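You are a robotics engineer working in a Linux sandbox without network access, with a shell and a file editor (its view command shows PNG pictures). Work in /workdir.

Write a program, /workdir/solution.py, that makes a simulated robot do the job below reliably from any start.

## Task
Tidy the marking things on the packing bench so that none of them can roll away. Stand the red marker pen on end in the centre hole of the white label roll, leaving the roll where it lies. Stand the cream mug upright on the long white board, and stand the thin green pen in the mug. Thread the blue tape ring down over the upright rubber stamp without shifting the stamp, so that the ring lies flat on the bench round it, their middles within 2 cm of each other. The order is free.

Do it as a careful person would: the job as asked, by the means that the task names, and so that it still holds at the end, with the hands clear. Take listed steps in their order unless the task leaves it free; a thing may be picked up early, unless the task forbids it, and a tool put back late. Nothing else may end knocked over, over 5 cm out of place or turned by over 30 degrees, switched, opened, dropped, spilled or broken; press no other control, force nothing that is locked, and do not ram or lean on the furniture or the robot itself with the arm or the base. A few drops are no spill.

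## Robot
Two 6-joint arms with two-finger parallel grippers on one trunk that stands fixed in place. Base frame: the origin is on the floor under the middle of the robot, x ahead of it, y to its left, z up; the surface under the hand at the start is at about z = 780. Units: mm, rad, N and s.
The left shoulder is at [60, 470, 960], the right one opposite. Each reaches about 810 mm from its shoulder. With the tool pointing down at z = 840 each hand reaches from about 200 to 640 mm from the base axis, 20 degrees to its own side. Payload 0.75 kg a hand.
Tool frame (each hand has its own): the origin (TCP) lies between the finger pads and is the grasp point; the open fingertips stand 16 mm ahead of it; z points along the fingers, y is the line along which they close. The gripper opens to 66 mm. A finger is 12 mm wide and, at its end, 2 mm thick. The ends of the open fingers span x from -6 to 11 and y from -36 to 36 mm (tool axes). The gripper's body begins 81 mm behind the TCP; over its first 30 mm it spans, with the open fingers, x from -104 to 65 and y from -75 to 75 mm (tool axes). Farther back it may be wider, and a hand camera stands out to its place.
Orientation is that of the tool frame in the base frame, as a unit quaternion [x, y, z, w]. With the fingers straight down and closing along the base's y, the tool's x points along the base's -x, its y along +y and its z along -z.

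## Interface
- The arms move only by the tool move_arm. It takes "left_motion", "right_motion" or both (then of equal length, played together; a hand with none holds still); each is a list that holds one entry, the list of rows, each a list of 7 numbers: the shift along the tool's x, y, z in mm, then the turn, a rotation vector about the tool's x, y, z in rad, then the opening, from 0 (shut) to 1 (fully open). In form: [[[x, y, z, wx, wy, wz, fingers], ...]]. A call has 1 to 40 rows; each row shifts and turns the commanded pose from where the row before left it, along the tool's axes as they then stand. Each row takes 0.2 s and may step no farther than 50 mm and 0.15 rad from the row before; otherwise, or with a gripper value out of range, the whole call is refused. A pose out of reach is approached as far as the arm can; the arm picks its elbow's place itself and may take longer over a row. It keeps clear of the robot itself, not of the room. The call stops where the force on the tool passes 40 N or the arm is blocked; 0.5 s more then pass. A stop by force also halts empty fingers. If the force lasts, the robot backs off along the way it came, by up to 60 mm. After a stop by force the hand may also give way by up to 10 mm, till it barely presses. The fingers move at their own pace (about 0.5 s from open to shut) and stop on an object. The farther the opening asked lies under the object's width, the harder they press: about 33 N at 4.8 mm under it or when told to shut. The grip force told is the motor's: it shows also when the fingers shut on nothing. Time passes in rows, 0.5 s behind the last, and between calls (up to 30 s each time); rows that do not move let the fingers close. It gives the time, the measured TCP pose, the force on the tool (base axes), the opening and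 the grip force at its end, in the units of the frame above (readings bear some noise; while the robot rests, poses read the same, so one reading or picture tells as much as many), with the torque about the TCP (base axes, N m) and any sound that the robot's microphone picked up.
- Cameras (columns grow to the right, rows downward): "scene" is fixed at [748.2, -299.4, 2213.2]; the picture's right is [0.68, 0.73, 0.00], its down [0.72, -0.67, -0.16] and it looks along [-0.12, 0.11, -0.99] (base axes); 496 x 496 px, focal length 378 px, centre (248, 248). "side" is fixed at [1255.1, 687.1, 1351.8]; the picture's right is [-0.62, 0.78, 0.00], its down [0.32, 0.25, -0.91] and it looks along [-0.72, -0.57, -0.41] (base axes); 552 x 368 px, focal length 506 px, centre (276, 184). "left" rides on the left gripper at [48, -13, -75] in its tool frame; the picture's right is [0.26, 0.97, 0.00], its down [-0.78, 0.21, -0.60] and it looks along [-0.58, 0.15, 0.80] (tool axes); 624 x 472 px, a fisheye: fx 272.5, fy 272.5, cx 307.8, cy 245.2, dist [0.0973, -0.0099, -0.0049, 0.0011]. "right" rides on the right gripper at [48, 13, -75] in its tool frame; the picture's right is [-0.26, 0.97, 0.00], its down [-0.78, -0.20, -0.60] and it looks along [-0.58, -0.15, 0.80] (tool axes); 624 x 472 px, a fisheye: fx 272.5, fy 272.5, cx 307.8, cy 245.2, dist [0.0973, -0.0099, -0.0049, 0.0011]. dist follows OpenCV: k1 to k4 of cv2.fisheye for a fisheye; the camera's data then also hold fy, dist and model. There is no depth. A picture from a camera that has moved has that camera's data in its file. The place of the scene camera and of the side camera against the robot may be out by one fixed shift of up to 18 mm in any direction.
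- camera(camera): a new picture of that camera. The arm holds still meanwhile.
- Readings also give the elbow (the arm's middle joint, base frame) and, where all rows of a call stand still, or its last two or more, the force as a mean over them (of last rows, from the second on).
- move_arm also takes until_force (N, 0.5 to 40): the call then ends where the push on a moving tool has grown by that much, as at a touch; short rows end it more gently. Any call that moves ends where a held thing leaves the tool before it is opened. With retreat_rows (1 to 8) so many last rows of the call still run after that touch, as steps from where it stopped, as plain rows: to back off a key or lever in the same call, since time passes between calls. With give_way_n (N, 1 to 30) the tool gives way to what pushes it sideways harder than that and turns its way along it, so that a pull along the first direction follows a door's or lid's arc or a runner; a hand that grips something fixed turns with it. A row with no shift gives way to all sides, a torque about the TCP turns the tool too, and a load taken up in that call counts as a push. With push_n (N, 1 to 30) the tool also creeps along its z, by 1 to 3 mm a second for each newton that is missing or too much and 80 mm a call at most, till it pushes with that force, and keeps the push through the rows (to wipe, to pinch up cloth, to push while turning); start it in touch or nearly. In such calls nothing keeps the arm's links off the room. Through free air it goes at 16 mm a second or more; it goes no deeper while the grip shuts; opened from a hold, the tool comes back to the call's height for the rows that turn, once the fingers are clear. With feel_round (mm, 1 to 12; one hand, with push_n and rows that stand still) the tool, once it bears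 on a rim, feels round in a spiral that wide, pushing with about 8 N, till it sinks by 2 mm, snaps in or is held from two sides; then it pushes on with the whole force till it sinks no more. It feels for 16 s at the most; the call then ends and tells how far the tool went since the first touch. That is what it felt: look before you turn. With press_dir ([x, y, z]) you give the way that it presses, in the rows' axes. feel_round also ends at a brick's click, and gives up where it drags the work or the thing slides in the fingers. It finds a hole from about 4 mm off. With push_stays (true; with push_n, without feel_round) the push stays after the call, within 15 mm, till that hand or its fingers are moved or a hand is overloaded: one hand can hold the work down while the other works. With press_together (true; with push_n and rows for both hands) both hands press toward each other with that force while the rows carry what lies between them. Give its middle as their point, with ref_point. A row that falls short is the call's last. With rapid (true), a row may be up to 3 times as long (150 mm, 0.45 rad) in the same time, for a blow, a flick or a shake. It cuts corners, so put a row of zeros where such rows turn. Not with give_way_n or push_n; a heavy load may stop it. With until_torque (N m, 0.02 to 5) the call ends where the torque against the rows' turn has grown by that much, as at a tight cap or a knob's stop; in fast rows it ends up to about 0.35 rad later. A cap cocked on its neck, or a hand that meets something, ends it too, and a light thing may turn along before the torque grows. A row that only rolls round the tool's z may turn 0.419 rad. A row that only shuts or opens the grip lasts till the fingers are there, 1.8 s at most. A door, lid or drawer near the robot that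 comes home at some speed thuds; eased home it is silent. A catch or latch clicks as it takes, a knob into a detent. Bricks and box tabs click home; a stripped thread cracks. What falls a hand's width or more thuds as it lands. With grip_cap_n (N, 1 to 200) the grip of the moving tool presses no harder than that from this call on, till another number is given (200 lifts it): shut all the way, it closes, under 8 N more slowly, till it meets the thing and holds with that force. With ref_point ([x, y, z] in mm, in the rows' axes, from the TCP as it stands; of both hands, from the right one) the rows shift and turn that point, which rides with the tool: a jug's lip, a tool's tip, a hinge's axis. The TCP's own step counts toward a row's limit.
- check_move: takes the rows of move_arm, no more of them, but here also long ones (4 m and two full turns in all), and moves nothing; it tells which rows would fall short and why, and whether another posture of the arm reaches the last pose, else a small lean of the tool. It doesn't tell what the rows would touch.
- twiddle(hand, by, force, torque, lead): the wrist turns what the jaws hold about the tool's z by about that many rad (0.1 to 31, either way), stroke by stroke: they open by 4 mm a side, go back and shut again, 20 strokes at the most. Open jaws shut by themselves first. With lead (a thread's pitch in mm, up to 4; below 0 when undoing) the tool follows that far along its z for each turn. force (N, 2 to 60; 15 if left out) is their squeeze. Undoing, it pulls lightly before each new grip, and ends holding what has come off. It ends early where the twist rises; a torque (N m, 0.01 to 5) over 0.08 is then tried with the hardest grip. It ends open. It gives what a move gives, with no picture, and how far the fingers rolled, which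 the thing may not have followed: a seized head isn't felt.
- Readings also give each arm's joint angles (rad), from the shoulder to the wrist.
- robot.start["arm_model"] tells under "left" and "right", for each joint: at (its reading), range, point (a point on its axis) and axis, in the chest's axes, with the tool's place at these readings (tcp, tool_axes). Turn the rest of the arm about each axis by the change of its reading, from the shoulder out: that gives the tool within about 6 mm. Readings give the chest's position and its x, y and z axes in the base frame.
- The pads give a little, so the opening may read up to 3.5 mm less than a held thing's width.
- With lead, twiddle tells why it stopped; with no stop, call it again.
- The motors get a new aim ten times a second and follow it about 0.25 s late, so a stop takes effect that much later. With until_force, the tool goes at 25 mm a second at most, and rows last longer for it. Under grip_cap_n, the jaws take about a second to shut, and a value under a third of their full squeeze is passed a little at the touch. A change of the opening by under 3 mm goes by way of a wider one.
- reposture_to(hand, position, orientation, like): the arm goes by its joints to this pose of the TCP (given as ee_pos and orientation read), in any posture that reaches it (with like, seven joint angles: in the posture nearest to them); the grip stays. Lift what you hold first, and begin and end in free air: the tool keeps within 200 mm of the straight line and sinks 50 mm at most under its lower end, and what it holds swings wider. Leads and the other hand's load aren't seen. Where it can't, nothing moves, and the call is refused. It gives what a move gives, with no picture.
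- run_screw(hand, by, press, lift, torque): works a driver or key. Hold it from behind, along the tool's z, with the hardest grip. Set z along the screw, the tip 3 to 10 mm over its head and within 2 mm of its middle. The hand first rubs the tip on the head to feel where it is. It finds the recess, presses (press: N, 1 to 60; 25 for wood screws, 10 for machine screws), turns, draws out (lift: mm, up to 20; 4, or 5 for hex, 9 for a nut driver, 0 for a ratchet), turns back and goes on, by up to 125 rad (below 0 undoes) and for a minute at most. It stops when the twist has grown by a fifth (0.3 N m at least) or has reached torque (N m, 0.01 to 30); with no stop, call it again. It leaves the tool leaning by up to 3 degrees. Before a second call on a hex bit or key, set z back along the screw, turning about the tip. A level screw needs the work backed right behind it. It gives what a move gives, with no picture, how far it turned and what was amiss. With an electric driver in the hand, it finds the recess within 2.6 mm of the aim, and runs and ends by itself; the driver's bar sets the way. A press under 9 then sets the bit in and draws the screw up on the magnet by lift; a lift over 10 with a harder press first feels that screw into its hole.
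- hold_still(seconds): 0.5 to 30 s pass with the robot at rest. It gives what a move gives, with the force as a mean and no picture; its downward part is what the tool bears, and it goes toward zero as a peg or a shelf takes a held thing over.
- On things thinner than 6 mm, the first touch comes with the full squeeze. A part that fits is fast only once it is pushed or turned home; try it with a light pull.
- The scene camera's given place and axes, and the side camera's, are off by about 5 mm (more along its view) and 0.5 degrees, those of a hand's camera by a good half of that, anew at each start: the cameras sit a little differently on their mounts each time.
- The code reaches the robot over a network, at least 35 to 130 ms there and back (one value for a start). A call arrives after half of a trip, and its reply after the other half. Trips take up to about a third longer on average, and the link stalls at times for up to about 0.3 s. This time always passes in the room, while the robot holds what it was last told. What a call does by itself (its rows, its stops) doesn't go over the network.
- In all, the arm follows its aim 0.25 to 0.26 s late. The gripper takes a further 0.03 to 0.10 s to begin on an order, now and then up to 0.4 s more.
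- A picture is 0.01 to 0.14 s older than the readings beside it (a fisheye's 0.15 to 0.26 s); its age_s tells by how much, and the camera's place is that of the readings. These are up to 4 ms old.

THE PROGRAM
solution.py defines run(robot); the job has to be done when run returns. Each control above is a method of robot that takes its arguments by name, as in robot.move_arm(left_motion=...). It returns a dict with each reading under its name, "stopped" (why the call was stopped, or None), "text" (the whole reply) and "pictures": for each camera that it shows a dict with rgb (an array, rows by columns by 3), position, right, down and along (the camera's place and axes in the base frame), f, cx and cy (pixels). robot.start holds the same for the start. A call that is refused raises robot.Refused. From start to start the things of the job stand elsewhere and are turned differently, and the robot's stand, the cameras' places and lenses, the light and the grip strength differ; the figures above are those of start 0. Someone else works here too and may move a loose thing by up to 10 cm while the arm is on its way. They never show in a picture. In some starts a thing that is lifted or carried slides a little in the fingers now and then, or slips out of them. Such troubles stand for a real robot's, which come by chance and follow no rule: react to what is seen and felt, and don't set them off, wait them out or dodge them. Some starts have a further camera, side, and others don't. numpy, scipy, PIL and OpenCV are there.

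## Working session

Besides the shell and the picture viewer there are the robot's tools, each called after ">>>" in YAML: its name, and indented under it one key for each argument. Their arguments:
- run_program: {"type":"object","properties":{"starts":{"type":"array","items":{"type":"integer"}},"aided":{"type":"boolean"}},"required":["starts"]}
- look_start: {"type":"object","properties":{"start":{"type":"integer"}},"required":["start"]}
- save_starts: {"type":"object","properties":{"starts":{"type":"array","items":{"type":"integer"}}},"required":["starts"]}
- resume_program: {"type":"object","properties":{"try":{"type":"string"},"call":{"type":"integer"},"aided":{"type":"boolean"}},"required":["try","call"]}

Start 0 reads:
time_s: 0.0
left_ee_pos: [333.0, 254.1, 1089.0]
left_orientation: [0.001, 1.0, 0.004, -0.004]
left_contact_force: [-0.1, 0.4, -0.3]
left_wrist_torque: [0.0, -0.03, 0.04]
left_grip_width: 66.0
left_grasp_force: 0.1
left_joint angles: [0.67, -0.026, 0.0, 1.506, -0.002, 1.674, 0.668]
left_elbow: [101.1, 438.0, 1261.1]
right_ee_pos: [278.2, -81.0, 1061.0]
right_orientation: [0.001, 1.0, -0.004, -0.003]
right_contact_force: [0.1, 0.6, -0.4]
right_wrist_torque: [0.03, 0.01, 0.03]
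right_grip_width: 66.0
right_grasp_force: 0.0
right_joint angles: [1.059, 0.318, 0.0, 1.138, 0.0, 1.696, 1.059]
right_elbow: [133.1, -339.0, 1226.0]
chest position: [-0.1, -0.0, 960.0]
chest axes: [[1.0, -0.0002, 0.0], [0.0002, 1.0, 0.0], [0.0, 0.0, 1.0]]
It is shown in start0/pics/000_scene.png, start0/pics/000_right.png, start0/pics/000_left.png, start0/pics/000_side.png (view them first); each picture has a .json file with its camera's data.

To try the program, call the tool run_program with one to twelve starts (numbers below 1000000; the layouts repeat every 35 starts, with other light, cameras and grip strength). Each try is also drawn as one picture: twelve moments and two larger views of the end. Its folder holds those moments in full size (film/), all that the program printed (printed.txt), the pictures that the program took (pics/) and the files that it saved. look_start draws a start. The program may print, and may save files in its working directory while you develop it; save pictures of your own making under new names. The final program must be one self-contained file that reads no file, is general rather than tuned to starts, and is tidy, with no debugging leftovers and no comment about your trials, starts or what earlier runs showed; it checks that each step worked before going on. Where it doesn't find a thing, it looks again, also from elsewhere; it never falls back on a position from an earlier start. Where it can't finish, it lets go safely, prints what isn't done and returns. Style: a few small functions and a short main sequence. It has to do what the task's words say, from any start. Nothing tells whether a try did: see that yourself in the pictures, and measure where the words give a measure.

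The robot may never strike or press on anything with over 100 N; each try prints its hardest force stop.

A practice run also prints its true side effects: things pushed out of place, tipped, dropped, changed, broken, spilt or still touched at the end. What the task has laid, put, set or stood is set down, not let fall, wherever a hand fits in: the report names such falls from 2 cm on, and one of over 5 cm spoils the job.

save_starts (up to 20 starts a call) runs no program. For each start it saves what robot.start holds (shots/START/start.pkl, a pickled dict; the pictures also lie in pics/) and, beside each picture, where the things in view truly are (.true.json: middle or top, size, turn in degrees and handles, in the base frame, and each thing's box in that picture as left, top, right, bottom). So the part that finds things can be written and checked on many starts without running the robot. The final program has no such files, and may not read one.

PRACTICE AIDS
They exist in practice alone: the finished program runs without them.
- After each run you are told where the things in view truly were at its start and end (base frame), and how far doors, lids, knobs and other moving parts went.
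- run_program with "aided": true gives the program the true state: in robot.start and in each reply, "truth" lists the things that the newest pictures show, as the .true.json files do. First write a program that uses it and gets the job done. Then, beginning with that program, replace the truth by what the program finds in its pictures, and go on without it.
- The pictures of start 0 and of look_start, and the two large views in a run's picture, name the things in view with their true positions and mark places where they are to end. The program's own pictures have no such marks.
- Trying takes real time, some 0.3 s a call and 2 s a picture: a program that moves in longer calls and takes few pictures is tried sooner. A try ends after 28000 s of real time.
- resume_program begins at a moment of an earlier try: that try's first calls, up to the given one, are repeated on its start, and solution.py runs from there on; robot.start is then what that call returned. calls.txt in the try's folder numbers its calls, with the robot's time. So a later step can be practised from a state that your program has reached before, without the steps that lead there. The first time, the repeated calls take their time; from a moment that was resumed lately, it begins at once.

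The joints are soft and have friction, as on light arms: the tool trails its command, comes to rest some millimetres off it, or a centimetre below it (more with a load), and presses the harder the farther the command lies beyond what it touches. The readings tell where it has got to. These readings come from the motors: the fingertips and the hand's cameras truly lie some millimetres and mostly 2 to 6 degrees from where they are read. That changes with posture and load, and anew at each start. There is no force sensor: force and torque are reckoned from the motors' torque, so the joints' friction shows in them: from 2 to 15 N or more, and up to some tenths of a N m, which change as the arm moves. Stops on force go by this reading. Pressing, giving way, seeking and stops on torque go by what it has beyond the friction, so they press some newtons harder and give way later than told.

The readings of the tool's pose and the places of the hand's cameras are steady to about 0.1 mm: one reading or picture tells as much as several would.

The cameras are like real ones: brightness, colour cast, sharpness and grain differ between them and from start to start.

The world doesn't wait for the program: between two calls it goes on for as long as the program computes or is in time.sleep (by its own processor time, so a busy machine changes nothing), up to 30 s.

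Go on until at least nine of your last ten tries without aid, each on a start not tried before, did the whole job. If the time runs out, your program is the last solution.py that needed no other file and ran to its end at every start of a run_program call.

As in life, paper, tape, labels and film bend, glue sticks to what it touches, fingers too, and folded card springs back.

```bash
cd /workdir && ls -laR . | head -60 && cat start0/pics/*.json && nproc && free -g && python3 -c "import cv2, scipy, numpy; print(cv2.__version__, scipy.__version__, numpy.__version__)"; pip list 2>/dev/null
```

```text
.:
total 16
drwxr-xr-x  4 agent agent 4096 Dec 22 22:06 .
drwxr-xr-x 22 root  root  4096 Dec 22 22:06 ..
drwxr-xr-x  2 agent agent 4096 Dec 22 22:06 pics
drwxr-xr-x  3 agent agent 4096 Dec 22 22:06 start0

./pics:
total 8
drwxr-xr-x 2 agent agent 4096 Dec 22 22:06 .
drwxr-xr-x 4 agent agent 4096 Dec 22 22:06 ..

./start0:
total 12
drwxr-xr-x 3 agent agent 4096 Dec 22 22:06 .
drwxr-xr-x 4 agent agent 4096 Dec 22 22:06 ..
drwxr-xr-x 2 agent agent 4096 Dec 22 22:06 pics

./start0/pics:
total 1472
drwxr-xr-x 2 agent agent   4096 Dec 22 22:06 .
drwxr-xr-x 3 agent agent   4096 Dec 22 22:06 ..
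-rw-r--r-- 1 agent agent    273 Jan  1  1970 000_left.json
-rw-r--r-- 1 agent agent 378103 Jan  1  1970 000_left.png
-rw-r--r-- 1 agent agent    273 Jan  1  1970 000_right.json
-rw-r--r-- 1 agent agent 386433 Jan  1  1970 000_right.png
-rw-r--r-- 1 agent agent    195 Jan  1  1970 000_scene.json
-rw-r--r-- 1 agent agent 373253 Jan  1  1970 000_scene.png
-rw-r--r-- 1 agent agent    196 Jan  1  1970 000_side.json
-rw-r--r-- 1 agent agent 334397 Jan  1  1970 000_side.png
{"position": [286.6, 240.7, 1162.8], "right": [-0.2551, 0.9669, 0.0096], "down": [0.7803, 0.1999, 0.5925], "along": [0.5709, 0.1587, -0.8055], "f": 272.5, "cx": 307.8, "cy": 245.2, "fy": 272.5, "dist": [0.0973, -0.0099, -0.0049, 0.0011], "model": "fisheye", "age_s": 0.245}{"position": [230.8, -66.9, 1136.7], "right": [0.2566, 0.9665, -0.0095], "down": [0.7783, -0.2007, 0.5949], "along": [0.5731, -0.16, -0.8037], "f": 272.5, "cx": 307.8, "cy": 245.2, "fy": 272.5, "dist": [0.0973, -0.0099, -0.0049, 0.0011], "model": "fisheye", "age_s": 0.213}{"position": [748.2, -299.4, 2213.2], "right": [0.6809, 0.7324, 0.0], "down": [0.723, -0.6721, -0.1596], "along": [-0.1169, 0.1087, -0.9872], "f": 378.4, "cx": 248.0, "cy": 248.0, "age_s": 0.064}{"position": [1255.1, 687.1, 1351.8], "right": [-0.6203, 0.7844, 0.0], "down": [0.3202, 0.2532, -0.9129], "along": [-0.716, -0.5663, -0.4082], "f": 505.5, "cx": 276.0, "cy": 184.0, "age_s": 0.121}2
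               total        used        free      shared  buff/cache   available
Mem:               3           0           3           0           0           3
Swap:              0           0           0
4.12.0 1.16.1 2.3.5
```

View /workdir/start0/pics/000_scene.png

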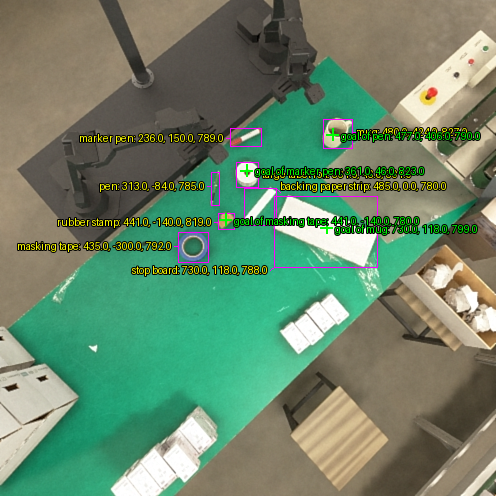

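View /workdir/start0/pics/000_right.png

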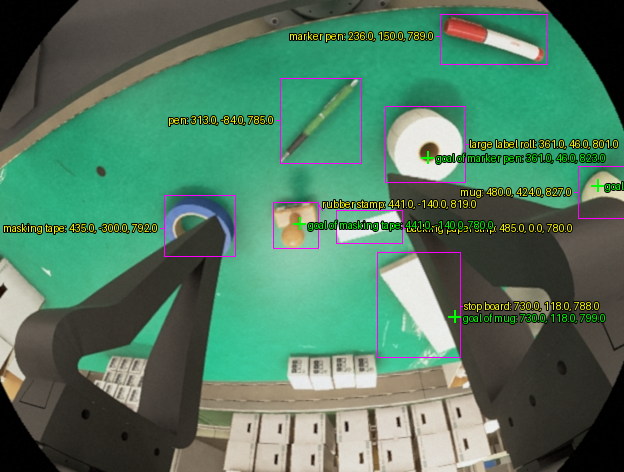

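View /workdir/start0/pics/000_left.png

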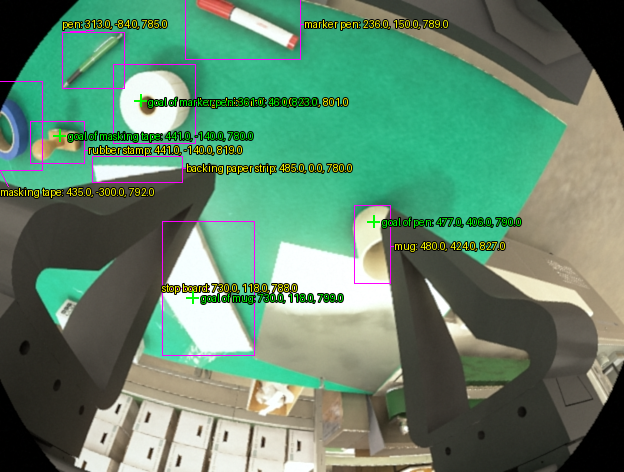

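View /workdir/start0/pics/000_side.png

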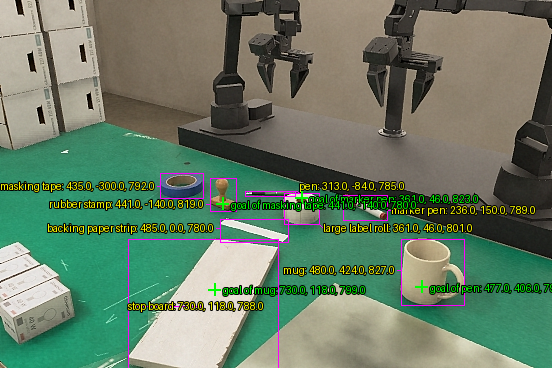

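>>> save_starts:
  starts: [0,1,2,3,4,5,6,7,8,9,10,11,12,13,14,15,16,17,18,19]

```text
shots/0: start.pkl, pics/000_scene.true.json, pics/000_right.true.json, pics/000_left.true.json, pics/000_side.true.json
shots/1: start.pkl, pics/000_scene.true.json, pics/000_right.true.json, pics/000_left.true.json, pics/000_side.true.json
shots/2: start.pkl, pics/000_scene.true.json, pics/000_right.true.json, pics/000_left.true.json, pics/000_side.true.json
shots/3: start.pkl, pics/000_scene.true.json, pics/000_right.true.json, pics/000_left.true.json, pics/000_side.true.json
shots/4: start.pkl, pics/000_scene.true.json, pics/000_right.true.json, pics/000_left.true.json, pics/000_side.true.json
shots/5: start.pkl, pics/000_scene.true.json, pics/000_right.true.json, pics/000_left.true.json, pics/000_side.true.json
shots/6: start.pkl, pics/000_scene.true.json, pics/000_right.true.json, pics/000_left.true.json, pics/000_side.true.json
shots/7: start.pkl, pics/000_scene.true.json, pics/000_right.true.json, pics/000_left.true.json, pics/000_side.true.json
shots/8: start.pkl, pics/000_scene.true.json, pics/000_right.true.json, pics/000_left.true.json, pics/000_side.true.json
shots/9: start.pkl, pics/000_scene.true.json, pics/000_right.true.json, pics/000_left.true.json, pics/000_side.true.json
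shots/10: start.pkl, pics/000_scene.true.json, pics/000_right.true.json, pics/000_left.true.json, pics/000_side.true.json
shots/11: start.pkl, pics/000_scene.true.json, pics/000_right.true.json, pics/000_left.true.json, pics/000_side.true.json
shots/12: start.pkl, pics/000_scene.true.json, pics/000_right.true.json, pics/000_left.true.json, pics/000_side.true.json
shots/13: start.pkl, pics/000_scene.true.json, pics/000_right.true.json, pics/000_left.true.json, pics/000_side.true.json
shots/14: start.pkl, pics/000_scene.true.json, pics/000_right.true.json, pics/000_left.true.json, pics/000_side.true.json
shots/15: start.pkl, pics/000_scene.true.json, pics/000_right.true.json, pics/000_left.true.json, pics/000_side.true.json
shots/16: start.pkl, pics/000_scene.true.json, pics/000_right.true.json, pics/000_left.true.json, pics/000_side.true.json
shots/17: start.pkl, pics/000_scene.true.json, pics/000_right.true.json, pics/000_left.true.json, pics/000_side.true.json
shots/18: start.pkl, pics/000_scene.true.json, pics/000_right.true.json, pics/000_left.true.json, pics/000_side.true.json
shots/19: start.pkl, pics/000_scene.true.json, pics/000_right.true.json, pics/000_left.true.json, pics/000_side.true.json
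```

```bash
cd /workdir && ls shots/0 shots/0/pics && cat shots/0/pics/000_scene.true.json && python3 -c "
import pickle
d=pickle.load(open('shots/0/start.pkl','rb'))
for k,v in d.items():
    if k=='pictures':
        for c,p in v.items(): print(c,{a:(b.shape if hasattr(b,'shape') else b) for a,b in p.items()})
    else: print(k,repr(v))
"
```

```text
shots/0:
pics
start.pkl

shots/0/pics:
000_left.json
000_left.png
000_left.true.json
000_right.json
000_right.png
000_right.true.json
000_scene.json
000_scene.png
000_scene.true.json
000_side.json
000_side.png
000_side.true.json
{"time_s": 0.0, "things": [{"name": "marker pen", "centre": [236.0, 150.0, 789.0], "size": [135.0, 20.0, 18.0], "yaw": -104.0, "tilt": 0, "foot_top_z": [780.0, 798.0], "box": [230, 128, 261, 146]}, {"name": "large label roll", "centre": [361.0, 46.0, 801.0], "size": [86.0, 86.0, 42.0], "yaw": -70.0, "tilt": 0, "foot_top_z": [780.0, 822.0], "box": [236, 162, 258, 187]}, {"name": "mug", "centre": [480.0, 424.0, 827.0], "size": [116.0, 78.0, 95.0], "yaw": 81.0, "tilt": 0, "foot_top_z": [780.0, 875.0], "handles": [[488.0, 477.0, 835.0]], "box": [323, 119, 352, 148]}, {"name": "stop board", "centre": [730.0, 118.0, 788.0], "size": [142.0, 372.0, 16.0], "yaw": -66.0, "tilt": 0, "foot_top_z": [780.0, 796.0], "box": [274, 196, 377, 267]}, {"name": "pen", "centre": [313.0, -84.0, 785.0], "size": [142.0, 12.0, 10.0], "yaw": -54.0, "tilt": 0, "foot_top_z": [780.0, 790.0], "box": [211, 172, 219, 205]}, {"name": "masking tape", "centre": [435.0, -300.0, 792.0], "size": [112.0, 112.0, 25.0], "yaw": -25.0, "tilt": 0, "foot_top_z": [780.0, 805.0], "box": [178, 232, 208, 262]}, {"name": "packing bench top", "top": [550.0, -440.0, 780.0], "size": [960.0, 580.0], "yaw": -90.0}, {"name": "rubber stamp", "centre": [441.0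, -140.0, 819.0], "size": [62.0, 32.0, 78.0], "yaw": -90.0, "tilt": 0, "foot_top_z": [780.0, 858.0], "handles": [[441.0, -140.0, 841.0]], "box": [218, 213, 234, 229]}, {"name": "backing paper strip", "centre": [485.0, 0.0, 780.0], "corners": [[513.0, -82.0, 781.0], [487.0, 86.0, 780.0], [457.0, 82.0, 780.0], [484.0, -86.0, 781.0]], "top_z": 781.0, "own_corners": [[457.0, 82.0, 780.0], [484.0, -86.0, 781.0], [513.0, -82.0, 781.0], [487.0, 86.0, 780.0]], "lies_open": 1.0, "box": [244, 188, 276, 225]}]}stopped None
text 'time_s: 0.0\nleft_ee_pos: [333.0, 254.1, 1089.0]\nleft_orientation: [0.001, 1.0, 0.004, -0.004]\nleft_contact_force: [-0.1, 0.4, -0.3]\nleft_wrist_torque: [0.0, -0.03, 0.04]\nleft_grip_width: 66.0\nleft_grasp_force: 0.1\nleft_joint angles: [0.67, -0.026, 0.0, 1.506, -0.002, 1.674, 0.668]\nleft_elbow: [101.1, 438.0, 1261.1]\nright_ee_pos: [278.2, -81.0, 1061.0]\nright_orientation: [0.001, 1.0, -0.004, -0.003]\nright_contact_force: [0.1, 0.6, -0.4]\nright_wrist_torque: [0.03, 0.01, 0.03]\nright_grip_width: 66.0\nright_grasp_force: 0.0\nright_joint angles: [1.059, 0.318, 0.0, 1.138, 0.0, 1.696, 1.059]\nright_elbow: [133.1, -339.0, 1226.0]\nchest position: [-0.1, -0.0, 960.0]\nchest axes: [[1.0, -0.0002, 0.0], [0.0002, 1.0, 0.0], [0.0, 0.0, 1.0]]'
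time_s 0.0
left_ee_pos [333.0, 254.1, 1089.0]
left_orientation [0.001, 1.0, 0.004, -0.004]
left_contact_force [-0.1, 0.4, -0.3]
left_wrist_torque [0.0, -0.03, 0.04]
left_grip_width 66.0
left_grasp_force 0.1
left_joint angles [0.67, -0.026, 0.0, 1.506, -0.002, 1.674, 0.668]
left_elbow [101.1, 438.0, 1261.1]
right_ee_pos [278.2, -81.0, 1061.0]
right_orientation [0.001, 1.0, -0.004, -0.003]
right_contact_force [0.1, 0.6, -0.4]
right_wrist_torque [0.03, 0.01, 0.03]
right_grip_width 66.0
right_grasp_force 0.0
right_joint angles [1.059, 0.318, 0.0, 1.138, 0.0, 1.696, 1.059]
right_elbow [133.1, -339.0, 1226.0]
chest position [-0.1, -0.0, 960.0]
chest axes [[1.0, -0.0002, 0.0], [0.0002, 1.0, 0.0], [0.0, 0.0, 1.0]]
scene {'position': (3,), 'right': (3,), 'down': (3,), 'along': (3,), 'f': 378.4, 'cx': 248.0, 'cy': 248.0, 'age_s': 0.064, 'rgb': (496, 496, 3)}
right {'position': (3,), 'right': (3,), 'down': (3,), 'along': (3,), 'f': 272.5, 'cx': 307.8, 'cy': 245.2, 'fy': 272.5, 'dist': (4,), 'model': 'fisheye', 'age_s': 0.213, 'rgb': (472, 624, 3)}
left {'position': (3,), 'right': (3,), 'down': (3,), 'along': (3,), 'f': 272.5, 'cx': 307.8, 'cy': 245.2, 'fy': 272.5, 'dist': (4,), 'model': 'fisheye', 'age_s': 0.245, 'rgb': (472, 624, 3)}
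side {'position': (3,), 'right': (3,), 'down': (3,), 'along': (3,), 'f': 505.5, 'cx': 276.0, 'cy': 184.0, 'age_s': 0.121, 'rgb': (368, 552, 3)}
arm_model {'left': {'at': [0.66968, -0.02653, 0.0, 1.50622, -0.00105, 1.6736, 0.66794], 'range': [[-3.05433, 3.05433], [-1.81514, 1.22173], [0.0, 0.0], [0.03491, 3.10669], [-3.05433, 3.05433], [-1.8326, 2.19911], [-3.05433, 3.05433]], 'point': [[60.0, 470.0, -48.0], [60.0, 470.0, 0.0], [60.0, 470.0, 0.0], [100.4, 438.0, 301.5], [256.6, 314.3, 319.7], [334.7, 252.5, 328.8], [333.8, 253.4, 224.0]], 'axis': [[0.0, 0.0, -1.0], [0.6208, 0.784, 0.0], [0.0, 0.0, 0.0], [0.6208, 0.784, 0.0], [-0.7807, 0.6182, -0.091], [0.6207, 0.7841, 0.001], [0.0085, -0.008, 0.9999]], 'slides': [False, False, False, False, False, False, False], 'tcp': [333.0, 254.1, 129.0], 'tool_axes': [[-1.0, 0.0008, 0.0078], [0.0009, 1.0, 0.008], [-0.0078, 0.008, -0.9999]]}, 'right': {'at': [1.05941, 0.31748, 0.0, 1.1383, 0.00052, 1.69629, 1.05941], 'range': [[-3.05433, 3.05433], [-1.81514, 1.22173], [0.0, 0.0], [0.03491, 3.10669], [-3.05433, 3.05433], [-1.8326, 2.19911], [-3.05433, 3.05433]], 'point': [[60.0, -470.0, -48.1], [60.0, -470.0, 0.0], [60.0, -470.0, 0.0], [133.5, -339.0, 266.4], [230.7, -165.7, 289.4], [279.4, -79.1, 300.8], [278.8, -80.0, 196.1]], 'axis': [[0.0, 0.0, 1.0], [-0.8721, 0.4894, 0.0], [0.0, 0.0, 0.0], [-0.8721, 0.4894, 0.0], [0.4861, 0.8663, 0.1148], [-0.8721, 0.4893, 0.0005], [-0.0056, -0.009, -0.9999]], 'slides': [False, False, False, False, False, False, False], 'tcp': [278.3, -80.9, 101.1], 'tool_axes': [[-1.0, 0.0007, 0.0048], [0.0007, 1.0, -0.009], [-0.0048, -0.009, -0.9999]]}}
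```

```bash
cd /workdir && cat > /tmp/summ.py <<'E'
import json,glob,pickle,sys,os
import numpy as np
def truth(s):
    T={}
    for f in glob.glob(f'/workdir/shots/{s}/pics/*.true.json'):
        for t in json.load(open(f))['things']: T[t['name']]=t
    return T
if __name__=='__main__':
  S=sorted(int(x) for x in os.listdir('/workdir/shots'))
  names=set()
  for s in S: names|=set(truth(s))
  for n in sorted(names):
    print(n)
    for s in S:
        t=truth(s).get(n)
        if t: print('  ',s,t.get('centre',t.get('top')),t.get('size'),t.get('yaw'),t.get('tilt'),t.get('handles',''))
  for s in S:
    d=pickle.load(open(f'/workdir/shots/{s}/start.pkl','rb'))
    print(s,d['left_ee_pos'],d['right_ee_pos'],d['chest position'],[(c,p['rgb'].shape[:2],round(p['f']),p.get('model','')) for c,p in d['pictures'].items()],d['pictures']['scene']['position'])
E
python3 /tmp/summ.py
```

```text
backing paper strip
   0 [485.0, 0.0, 780.0] None None None 
   1 [485.0, 150.0, 780.0] None None None 
   2 [485.0, 0.0, 780.0] None None None 
   3 [535.0, 50.0, 780.0] None None None 
   5 [485.0, 50.0, 780.0] None None None 
   6 [485.0, 50.0, 780.0] None None None 
   7 [535.0, 100.0, 780.0] None None None 
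   8 [485.0, 50.0, 780.0] None None None 
   9 [485.0, 50.0, 780.0] None None None 
   10 [485.0, 50.0, 780.0] None None None 
   11 [485.0, -50.0, 780.0] None None None 
   12 [535.0, 0.0, 780.0] None None None 
   13 [485.0, 50.0, 780.0] None None None 
   14 [485.0, 50.0, 780.0] None None None 
   15 [535.0, 50.0, 780.0] None None None 
   16 [485.0, 50.0, 780.0] None None None 
   17 [485.0, 50.0, 780.0] None None None 
   18 [485.0, 0.0, 780.0] None None None 
   19 [535.0, 100.0, 780.0] None None None 
large label roll
   0 [361.0, 46.0, 801.0] [86.0, 86.0, 42.0] -70.0 0 
   1 [410.0, 200.0, 801.0] [86.0, 86.0, 42.0] -90.0 0 
   2 [410.0, 50.0, 801.0] [86.0, 86.0, 42.0] -90.0 0 
   3 [442.0, 84.0, 801.0] [86.0, 86.0, 42.0] 5.0 0 
   4 [319.0, 168.0, 801.0] [86.0, 86.0, 42.0] -84.0 0 
   5 [366.0, 84.0, 801.0] [86.0, 86.0, 42.0] -74.0 0 
   6 [410.0, 100.0, 801.0] [86.0, 86.0, 42.0] -90.0 0 
   7 [457.0, 123.0, 801.0] [86.0, 86.0, 42.0] -180.0 0 
   8 [394.0, 68.0, 801.0] [86.0, 86.0, 42.0] 89.0 0 
   9 [410.0, 100.0, 801.0] [86.0, 86.0, 42.0] -90.0 0 
   10 [403.0, 70.0, 801.0] [86.0, 86.0, 42.0] -92.0 0 
   11 [365.0, -7.0, 801.0] [86.0, 86.0, 42.0] 36.0 0 
   12 [443.0, 42.0, 801.0] [86.0, 86.0, 42.0] 105.0 0 
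   13 [410.0, 63.0, 801.0] [86.0, 86.0, 42.0] 94.0 0 
   14 [409.0, 59.0, 801.0] [86.0, 86.0, 42.0] 95.0 0 
   15 [429.0, 89.0, 801.0] [86.0, 86.0, 42.0] 1.0 0 
   16 [397.0, 49.0, 801.0] [86.0, 86.0, 42.0] 90.0 0 
   17 [409.0, 44.0, 801.0] [86.0, 86.0, 42.0] 1.0 0 
   18 [388.0, 43.0, 801.0] [86.0, 86.0, 42.0] 68.0 0 
   19 [460.0, 150.0, 801.0] [86.0, 86.0, 42.0] -90.0 0 
marker pen
   0 [236.0, 150.0, 789.0] [135.0, 20.0, 18.0] -104.0 0 
   1 [402.0, 356.0, 789.0] [135.0, 20.0, 18.0] 124.0 0 
   2 [327.0, 142.0, 789.0] [135.0, 20.0, 18.0] 166.0 0 
   3 [334.0, 136.0, 789.0] [135.0, 20.0, 18.0] -110.0 0 
   4 [288.0, 378.0, 789.0] [135.0, 20.0, 18.0] -151.0 0 
   5 [253.0, 153.0, 789.0] [135.0, 20.0, 18.0] 110.0 0 
   6 [350.0, 209.0, 789.0] [135.0, 20.0, 18.0] 42.0 0 
   7 [384.0, 307.0, 789.0] [135.0, 20.0, 18.0] 178.0 0 
   8 [235.0, 248.0, 789.0] [135.0, 20.0, 18.0] 91.0 0 
   9 [339.0, 114.0, 789.0] [135.0, 20.0, 18.0] -87.0 0 
   10 [295.0, 184.0, 789.0] [135.0, 20.0, 18.0] -141.0 0 
   11 [263.0, 143.0, 789.0] [135.0, 20.0, 18.0] 38.0 0 
   12 [282.0, 205.0, 789.0] [135.0, 20.0, 18.0] -73.0 0 
   13 [282.0, 239.0, 789.0] [135.0, 20.0, 18.0] -45.0 0 
   14 [300.0, 304.0, 789.0] [135.0, 20.0, 18.0] 62.0 0 
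   15 [391.0, 293.0, 789.0] [135.0, 20.0, 18.0] 179.0 0 
   16 [268.0, 275.0, 789.0] [135.0, 20.0, 18.0] -115.0 0 
   17 [245.0, 282.0, 789.0] [135.0, 20.0, 18.0] 130.0 0 
   18 [261.0, 267.0, 789.0] [135.0, 20.0, 18.0] -132.0 0 
   19 [363.0, 156.0, 789.0] [135.0, 20.0, 18.0] 71.0 0 
masking tape
   0 [435.0, -300.0, 792.0] [112.0, 112.0, 25.0] -25.0 0 
   1 [298.0, -229.0, 792.0] [112.0, 112.0, 25.0] -165.0 0 
   2 [256.0, -171.0, 792.0] [112.0, 112.0, 25.0] -146.0 0 
   3 [302.0, -150.0, 792.0] [112.0, 112.0, 25.0] 95.0 0 
   4 [252.0, -217.0, 792.0] [112.0, 112.0, 25.0] -22.0 0 
   5 [371.0, -296.0, 792.0] [112.0, 112.0, 25.0] -25.0 0 
   6 [286.0, -245.0, 792.0] [112.0, 112.0, 25.0] -78.0 0 
   7 [362.0, -267.0, 792.0] [112.0, 112.0, 25.0] 99.0 0 
   8 [314.0, -158.0, 792.0] [112.0, 112.0, 25.0] -7.0 0 
   9 [304.0, -269.0, 792.0] [112.0, 112.0, 25.0] 167.0 0 
   10 [450.0, -197.0, 792.0] [112.0, 112.0, 25.0] 94.0 0 
   11 [394.0, -397.0, 792.0] [112.0, 112.0, 25.0] -74.0 0 
   12 [398.0, -379.0, 792.0] [112.0, 112.0, 25.0] -107.0 0 
   13 [344.0, -207.0, 792.0] [112.0, 112.0, 25.0] 34.0 0 
   14 [266.0, -299.0, 792.0] [112.0, 112.0, 25.0] -28.0 0 
   15 [504.0, -226.0, 792.0] [112.0, 112.0, 25.0] 164.0 0 
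   16 [334.0, -173.0, 792.0] [112.0, 112.0, 25.0] 180.0 0 
   17 [295.0, -271.0, 792.0] [112.0, 112.0, 25.0] -111.0 0 
   18 [358.0, -320.0, 792.0] [112.0, 112.0, 25.0] -159.0 0 
   19 [354.0, -251.0, 792.0] [112.0, 112.0, 25.0] -86.0 0 
mug
   0 [480.0, 424.0, 827.0] [116.0, 78.0, 95.0] 81.0 0 [[488.0, 477.0, 835.0]]
   1 [368.0, 479.0, 827.0] [116.0, 78.0, 95.0] 9.0 0 [[421.0, 487.0, 835.0]]
   2 [281.0, 295.0, 827.0] [116.0, 78.0, 95.0] 121.0 0 [[253.0, 341.0, 835.0]]
   3 [368.0, 343.0, 827.0] [116.0, 78.0, 95.0] -108.0 0 [[352.0, 292.0, 835.0]]
   4 [455.0, 453.0, 827.0] [116.0, 78.0, 95.0] 107.0 0 [[438.0, 504.0, 835.0]]
   5 [329.0, 400.0, 827.0] [116.0, 78.0, 95.0] -153.0 0 [[281.0, 376.0, 835.0]]
   6 [476.0, 348.0, 827.0] [116.0, 78.0, 95.0] -90.0 0 [[476.0, 294.0, 835.0]]
   7 [531.0, 475.0, 827.0] [116.0, 78.0, 95.0] 164.0 0 [[479.0, 490.0, 835.0]]
   8 [438.0, 326.0, 827.0] [116.0, 78.0, 95.0] -12.0 0 [[490.0, 315.0, 835.0]]
   9 [275.0, 420.0, 827.0] [116.0, 78.0, 95.0] 167.0 0 [[222.0, 432.0, 835.0]]
   10 [421.0, 394.0, 827.0] [116.0, 78.0, 95.0] -150.0 0 [[374.0, 367.0, 835.0]]
   11 [338.0, 317.0, 827.0] [116.0, 78.0, 95.0] 136.0 0 [[300.0, 354.0, 835.0]]
   12 [406.0, 376.0, 827.0] [116.0, 78.0, 95.0] 75.0 0 [[419.0, 428.0, 835.0]]
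   13 [422.0, 438.0, 827.0] [116.0, 78.0, 95.0] -3.0 0 [[476.0, 436.0, 835.0]]
   14 [468.0, 381.0, 827.0] [116.0, 78.0, 95.0] -153.0 0 [[421.0, 356.0, 835.0]]
   15 [521.0, 460.0, 827.0] [116.0, 78.0, 95.0] 101.0 0 [[510.0, 512.0, 835.0]]
   16 [450.0, 226.0, 827.0] [116.0, 78.0, 95.0] 162.0 0 [[399.0, 243.0, 835.0]]
   17 [413.0, 417.0, 827.0] [116.0, 78.0, 95.0] -24.0 0 [[462.0, 394.0, 835.0]]
   18 [488.0, 429.0, 827.0] [116.0, 78.0, 95.0] 14.0 0 [[541.0, 442.0, 835.0]]
   19 [391.0, 484.0, 827.0] [116.0, 78.0, 95.0] -69.0 0 [[410.0, 434.0, 835.0]]
packing bench top
   0 [550.0, -440.0, 780.0] [960.0, 580.0] -90.0 None 
   1 [550.0, -290.0, 780.0] [960.0, 580.0] -90.0 None 
   2 [550.0, -440.0, 780.0] [960.0, 580.0] -90.0 None 
   3 [600.0, -390.0, 780.0] [960.0, 580.0] -90.0 None 
   4 [550.0, -290.0, 780.0] [960.0, 580.0] -90.0 None 
   5 [550.0, -390.0, 780.0] [960.0, 580.0] -90.0 None 
   6 [550.0, -390.0, 780.0] [960.0, 580.0] -90.0 None 
   7 [600.0, -340.0, 780.0] [960.0, 580.0] -90.0 None 
   8 [550.0, -390.0, 780.0] [960.0, 580.0] -90.0 None 
   9 [550.0, -390.0, 780.0] [960.0, 580.0] -90.0 None 
   10 [550.0, -390.0, 780.0] [960.0, 580.0] -90.0 None 
   11 [550.0, -490.0, 780.0] [960.0, 580.0] -90.0 None 
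   12 [600.0, -440.0, 780.0] [960.0, 580.0] -90.0 None 
   13 [550.0, -390.0, 780.0] [960.0, 580.0] -90.0 None 
   14 [550.0, -390.0, 780.0] [960.0, 580.0] -90.0 None 
   15 [600.0, -390.0, 780.0] [960.0, 580.0] -90.0 None 
   16 [550.0, -390.0, 780.0] [960.0, 580.0] -90.0 None 
   17 [550.0, -390.0, 780.0] [960.0, 580.0] -90.0 None 
   18 [550.0, -440.0, 780.0] [960.0, 580.0] -90.0 None 
   19 [600.0, -340.0, 780.0] [960.0, 580.0] -90.0 None 
paper scrap
   1 [469.0, -668.0, 780.0] [24.0, 34.0, 0.0] -90.0 0 
   4 [469.0, -668.0, 780.0] [24.0, 34.0, 0.0] -90.0 0 
pen
   0 [313.0, -84.0, 785.0] [142.0, 12.0, 10.0] -54.0 0 
   1 [323.0, 134.0, 785.0] [142.0, 12.0, 10.0] 77.0 0 
   2 [279.0, 21.0, 785.0] [142.0, 12.0, 10.0] -161.0 0 
   3 [417.0, -36.0, 785.0] [142.0, 12.0, 10.0] 10.0 0 
   4 [263.0, -4.0, 785.0] [142.0, 12.0, 10.0] -58.0 0 
   5 [295.0, -26.0, 785.0] [142.0, 12.0, 10.0] -3.0 0 
   6 [325.0, 25.0, 785.0] [142.0, 12.0, 10.0] -83.0 0 
   7 [337.0, 59.0, 785.0] [142.0, 12.0, 10.0] -46.0 0 
   8 [270.0, 76.0, 785.0] [142.0, 12.0, 10.0] 148.0 0 
   9 [255.0, -4.0, 785.0] [142.0, 12.0, 10.0] 87.0 0 
   10 [274.0, 26.0, 785.0] [142.0, 12.0, 10.0] -61.0 0 
   11 [269.0, -205.0, 785.0] [142.0, 12.0, 10.0] 142.0 0 
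   12 [310.0, -82.0, 785.0] [142.0, 12.0, 10.0] 1.0 0 
   13 [303.0, 49.0, 785.0] [142.0, 12.0, 10.0] -97.0 0 
   14 [297.0, -48.0, 785.0] [142.0, 12.0, 10.0] 71.0 0 
   15 [314.0, -55.0, 785.0] [142.0, 12.0, 10.0] -40.0 0 
   16 [296.0, 6.0, 785.0] [142.0, 12.0, 10.0] 84.0 0 
   17 [280.0, 46.0, 785.0] [142.0, 12.0, 10.0] 154.0 0 
   18 [258.0, -52.0, 785.0] [142.0, 12.0, 10.0] 45.0 0 
   19 [301.0, 17.0, 785.0] [142.0, 12.0, 10.0] -170.0 0 
rubber stamp
   0 [441.0, -140.0, 819.0] [62.0, 32.0, 78.0] -90.0 0 [[441.0, -140.0, 841.0]]
   2 [429.0, -149.0, 819.0] [62.0, 32.0, 78.0] -90.0 0 [[429.0, -149.0, 841.0]]
   3 [493.0, -172.0, 819.0] [62.0, 32.0, 78.0] -90.0 0 [[493.0, -172.0, 841.0]]
   5 [542.0, -123.0, 819.0] [62.0, 32.0, 78.0] -90.0 0 [[542.0, -123.0, 841.0]]
   6 [269.0, -61.0, 819.0] [62.0, 32.0, 78.0] -90.0 0 [[269.0, -61.0, 841.0]]
   7 [356.0, -54.0, 819.0] [62.0, 32.0, 78.0] -90.0 0 [[356.0, -54.0, 841.0]]
   8 [427.0, -49.0, 819.0] [62.0, 32.0, 78.0] -90.0 0 [[427.0, -49.0, 841.0]]
   9 [414.0, -161.0, 819.0] [62.0, 32.0, 78.0] -90.0 0 [[414.0, -161.0, 841.0]]
   10 [400.0, -59.0, 819.0] [62.0, 32.0, 78.0] -90.0 0 [[400.0, -59.0, 841.0]]
   11 [504.0, -234.0, 819.0] [62.0, 32.0, 78.0] -90.0 0 [[504.0, -234.0, 841.0]]
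   12 [460.0, -92.0, 819.0] [62.0, 32.0, 78.0] -90.0 0 [[460.0, -92.0, 841.0]]
   13 [377.0, -84.0, 819.0] [62.0, 32.0, 78.0] -90.0 0 [[377.0, -84.0, 841.0]]
   14 [407.0, -131.0, 819.0] [62.0, 32.0, 78.0] -90.0 0 [[407.0, -131.0, 841.0]]
   15 [485.0, -107.0, 819.0] [62.0, 32.0, 78.0] -90.0 0 [[485.0, -107.0, 841.0]]
   16 [358.0, -61.0, 819.0] [62.0, 32.0, 78.0] -90.0 0 [[358.0, -61.0, 841.0]]
   17 [452.0, -187.0, 819.0] [62.0, 32.0, 78.0] -90.0 0 [[452.0, -187.0, 841.0]]
   18 [364.0, -99.0, 819.0] [62.0, 32.0, 78.0] -90.0 0 [[364.0, -99.0, 841.0]]
   19 [386.0, -131.0, 819.0] [62.0, 32.0, 78.0] -90.0 0 [[386.0, -131.0, 841.0]]
stop board
   0 [730.0, 118.0, 788.0] [142.0, 372.0, 16.0] -66.0 0 
   1 [799.0, 294.0, 788.0] [142.0, 372.0, 16.0] 98.0 0 
   2 [714.0, 101.0, 789.0] [142.0, 372.0, 16.0] 157.0 0 
   3 [721.0, 248.0, 789.0] [142.0, 372.0, 16.0] 94.0 1 
   4 [790.0, 286.0, 788.0] [142.0, 372.0, 16.0] -98.0 0 
   5 [743.0, 168.0, 789.0] [142.0, 372.0, 16.0] -167.0 0 
   6 [770.0, 193.0, 789.0] [142.0, 372.0, 16.0] -69.0 0 
   7 [773.0, 209.0, 789.0] [142.0, 372.0, 16.0] 11.0 0 
   8 [737.0, 160.0, 789.0] [142.0, 372.0, 16.0] -171.0 0 
   9 [732.0, 127.0, 789.0] [142.0, 372.0, 16.0] 150.0 0 
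   10 [701.0, 106.0, 788.0] [142.0, 372.0, 16.0] -161.0 0 
   11 [701.0, 49.0, 789.0] [142.0, 372.0, 16.0] -161.0 0 
   12 [719.0, 196.0, 789.0] [142.0, 372.0, 16.0] -90.0 1 
   13 [765.0, 217.0, 788.0] [142.0, 372.0, 16.0] 83.0 0 
   14 [645.0, 138.0, 789.0] [142.0, 372.0, 16.0] 177.0 0 
   15 [757.0, 177.0, 789.0] [142.0, 372.0, 16.0] -128.0 0 
   16 [737.0, 110.0, 788.0] [142.0, 372.0, 16.0] 91.0 0 
   17 [729.0, 132.0, 789.0] [142.0, 372.0, 16.0] -14.0 0 
   18 [723.0, 82.0, 789.0] [142.0, 372.0, 16.0] 9.0 0 
   19 [724.0, 139.0, 788.0] [142.0, 372.0, 16.0] 147.0 0 
0 [333.0, 254.1, 1089.0] [278.2, -81.0, 1061.0] [-0.1, -0.0, 960.0] [('scene', (496, 496), 378, ''), ('right', (472, 624), 272, 'fisheye'), ('left', (472, 624), 272, 'fisheye'), ('side', (368, 552), 506, '')] [ 748.2 -299.4 2213.2]
1 [327.4, 427.2, 1086.3] [396.1, -471.0, 1036.7] [0.1, -0.0, 960.1] [('scene', (496, 496), 345, ''), ('right', (472, 624), 272, 'fisheye'), ('left', (472, 624), 272, 'fisheye'), ('side', (368, 552), 506, '')] [ 765.   -26.8 2137.6]
2 [356.4, 218.8, 1061.3] [278.8, -81.8, 1094.5] [0.1, 0.0, 960.0] [('scene', (496, 496), 330, ''), ('right', (472, 624), 272, 'fisheye'), ('left', (472, 624), 272, 'fisheye'), ('side', (368, 552), 427, '')] [ 751.9 -618.  2114.9]
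3 [272.4, 227.0, 1144.5] [288.4, -28.7, 1058.7] [0.1, 0.0, 960.0] [('scene', (496, 496), 330, ''), ('right', (472, 624), 272, 'fisheye'), ('left', (472, 624), 272, 'fisheye'), ('side', (368, 552), 433, '')] [ 689.2 -369.6 2177.7]
4 [284.2, 341.2, 1140.3] [395.7, -469.5, 1036.3] [-0.0, 0.0, 960.0] [('scene', (496, 496), 371, ''), ('right', (472, 624), 272, 'fisheye'), ('left', (472, 624), 272, 'fisheye'), ('side', (368, 552), 506, '')] [ 283.  -300.1 2136.4]
5 [354.8, 221.8, 1061.0] [283.7, -58.6, 1060.1] [-0.1, 0.2, 960.1] [('scene', (496, 496), 428, ''), ('right', (472, 624), 272, 'fisheye'), ('left', (472, 624), 272, 'fisheye'), ('side', (368, 552), 506, '')] [ 872.4 -302.1 2145.9]
6 [311.9, 279.1, 1142.6] [286.2, -48.4, 1059.9] [-0.1, -0.0, 959.9] [('scene', (496, 496), 336, ''), ('right', (472, 624), 272, 'fisheye'), ('left', (472, 624), 272, 'fisheye'), ('side', (368, 552), 476, '')] [ 679.7 -573.9 2111.7]
7 [280.1, 217.6, 1145.5] [286.7, -41.9, 1059.8] [0.1, 0.1, 959.9] [('scene', (496, 496), 467, ''), ('right', (472, 624), 272, 'fisheye'), ('left', (472, 624), 272, 'fisheye'), ('side', (368, 552), 506, '')] [ 341.8  122.1 2188.1]
8 [343.3, 240.3, 1102.8] [290.2, -1.3, 1059.6] [0.0, 0.1, 960.0] [('scene', (496, 496), 342, ''), ('right', (472, 624), 272, 'fisheye'), ('left', (472, 624), 272, 'fisheye'), ('side', (368, 552), 506, '')] [ 763.1 -498.4 2127. ]
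9 [297.5, 193.5, 1092.6] [289.0, -19.7, 1060.3] [-0.0, 0.1, 959.9] [('scene', (496, 496), 361, ''), ('right', (472, 624), 272, 'fisheye'), ('left', (472, 624), 272, 'fisheye'), ('side', (368, 552), 442, '')] [ 857.3 -126.8 2151.6]
10 [339.8, 244.5, 1061.2] [286.1, -48.9, 1060.3] [0.0, -0.0, 960.0] [('scene', (496, 496), 408, ''), ('right', (472, 624), 272, 'fisheye'), ('left', (472, 624), 272, 'fisheye'), ('side', (368, 552), 506, '')] [ 645.9   46.6 2179.6]
11 [324.7, 141.5, 1060.5] [316.7, -158.7, 1061.5] [-0.0, 0.0, 960.0] [('scene', (496, 496), 375, ''), ('right', (472, 624), 272, 'fisheye'), ('left', (472, 624), 272, 'fisheye'), ('side', (368, 552), 506, '')] [ 889.  -262.9 2154. ]
12 [341.5, 243.1, 1093.9] [279.2, -77.3, 1060.3] [0.1, -0.1, 960.2] [('scene', (496, 496), 336, ''), ('right', (472, 624), 272, 'fisheye'), ('left', (472, 624), 272, 'fisheye'), ('side', (368, 552), 478, '')] [ 669.  -471.4 2211.9]
13 [343.9, 331.2, 1127.3] [287.6, -40.7, 1085.0] [-0.1, -0.0, 960.2] [('scene', (496, 496), 448, ''), ('right', (472, 624), 272, 'fisheye'), ('left', (472, 624), 272, 'fisheye'), ('side', (368, 552), 506, '')] [ 476.4  289.5 2105.7]
14 [356.6, 219.4, 1061.3] [288.6, -29.3, 1059.8] [-0.1, 0.2, 959.9] [('scene', (496, 496), 333, ''), ('right', (472, 624), 272, 'fisheye'), ('left', (472, 624), 272, 'fisheye'), ('side', (368, 552), 506, '')] [ 457.  -318.1 2211.2]
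15 [320.2, 270.3, 1137.6] [289.6, -16.5, 1059.4] [-0.2, 0.0, 960.0] [('scene', (496, 496), 392, ''), ('right', (472, 624), 272, 'fisheye'), ('left', (472, 624), 272, 'fisheye'), ('side', (368, 552), 300, '')] [ 959.1 -208.7 2155.7]
16 [275.3, 223.7, 1141.0] [287.2, -42.2, 1059.3] [0.1, -0.0, 959.9] [('scene', (496, 496), 381, ''), ('right', (472, 624), 272, 'fisheye'), ('left', (472, 624), 272, 'fisheye'), ('side', (368, 552), 425, '')] [ 534.6 -468.2 2141.5]
17 [297.8, 192.1, 1137.8] [285.9, -48.4, 1059.8] [-0.0, -0.0, 960.1] [('scene', (496, 496), 340, ''), ('right', (472, 624), 272, 'fisheye'), ('left', (472, 624), 272, 'fisheye'), ('side', (368, 552), 506, '')] [ 507.6 -449.4 2214.3]
18 [354.7, 295.0, 1083.9] [289.1, -23.1, 1059.3] [-0.1, -0.1, 960.0] [('scene', (496, 496), 336, ''), ('right', (472, 624), 272, 'fisheye'), ('left', (472, 624), 272, 'fisheye'), ('side', (368, 552), 506, '')] [ 700.4 -447.9 2211.4]
19 [407.2, 410.7, 1090.4] [285.2, -53.2, 1060.5] [0.0, -0.0, 960.1] [('scene', (496, 496), 385, ''), ('right', (472, 624), 272, 'fisheye'), ('left', (472, 624), 272, 'fisheye'), ('side', (368, 552), 423, '')] [ 879.3 -318.3 2164.7]
```

```bash
mkdir -p /workdir/dev /workdir/view && cd /workdir && cp /tmp/summ.py dev/ && cat > dev/mont.py <<'E'
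import sys,cv2,numpy as np
def mont(files,out,cols=4,scale=1.0,labels=None):
    ims=[cv2.imread(f) if isinstance(f,str) else f for f in files]
    h=max(i.shape[0] for i in ims);w=max(i.shape[1] for i in ims)
    rows=(len(ims)+cols-1)//cols
    M=np.zeros((rows*h,cols*w,3),np.uint8)
    for k,i in enumerate(ims):
        r,c=divmod(k,cols);M[r*h:r*h+i.shape[0],c*w:c*w+i.shape[1]]=i
        lab=labels[k] if labels else (files[k][-28:] if isinstance(files[k],str) else str(k))
        cv2.putText(M,str(lab),(c*w+4,r*h+16),0,0.55,(0,255,255),1,cv2.LINE_AA)
    if scale!=1: M=cv2.resize(M,None,fx=scale,fy=scale,interpolation=cv2.INTER_AREA if scale<1 else cv2.INTER_CUBIC)
    cv2.imwrite(out,M)
if __name__=='__main__':
    mont(sys.argv[4:],sys.argv[1],int(sys.argv[2]),float(sys.argv[3]))
E
python3 dev/mont.py view/m1.png 4 1 $(for i in 0 1 2 3 4 5 6 7 8 9 10 11; do echo shots/$i/pics/000_scene.png; done)
python3 dev/mont.py view/m2.png 3 1 $(for i in 0 1 2 3 4 5 6 7 8; do echo shots/$i/pics/000_side.png; done)
```

```text
(no output)
```

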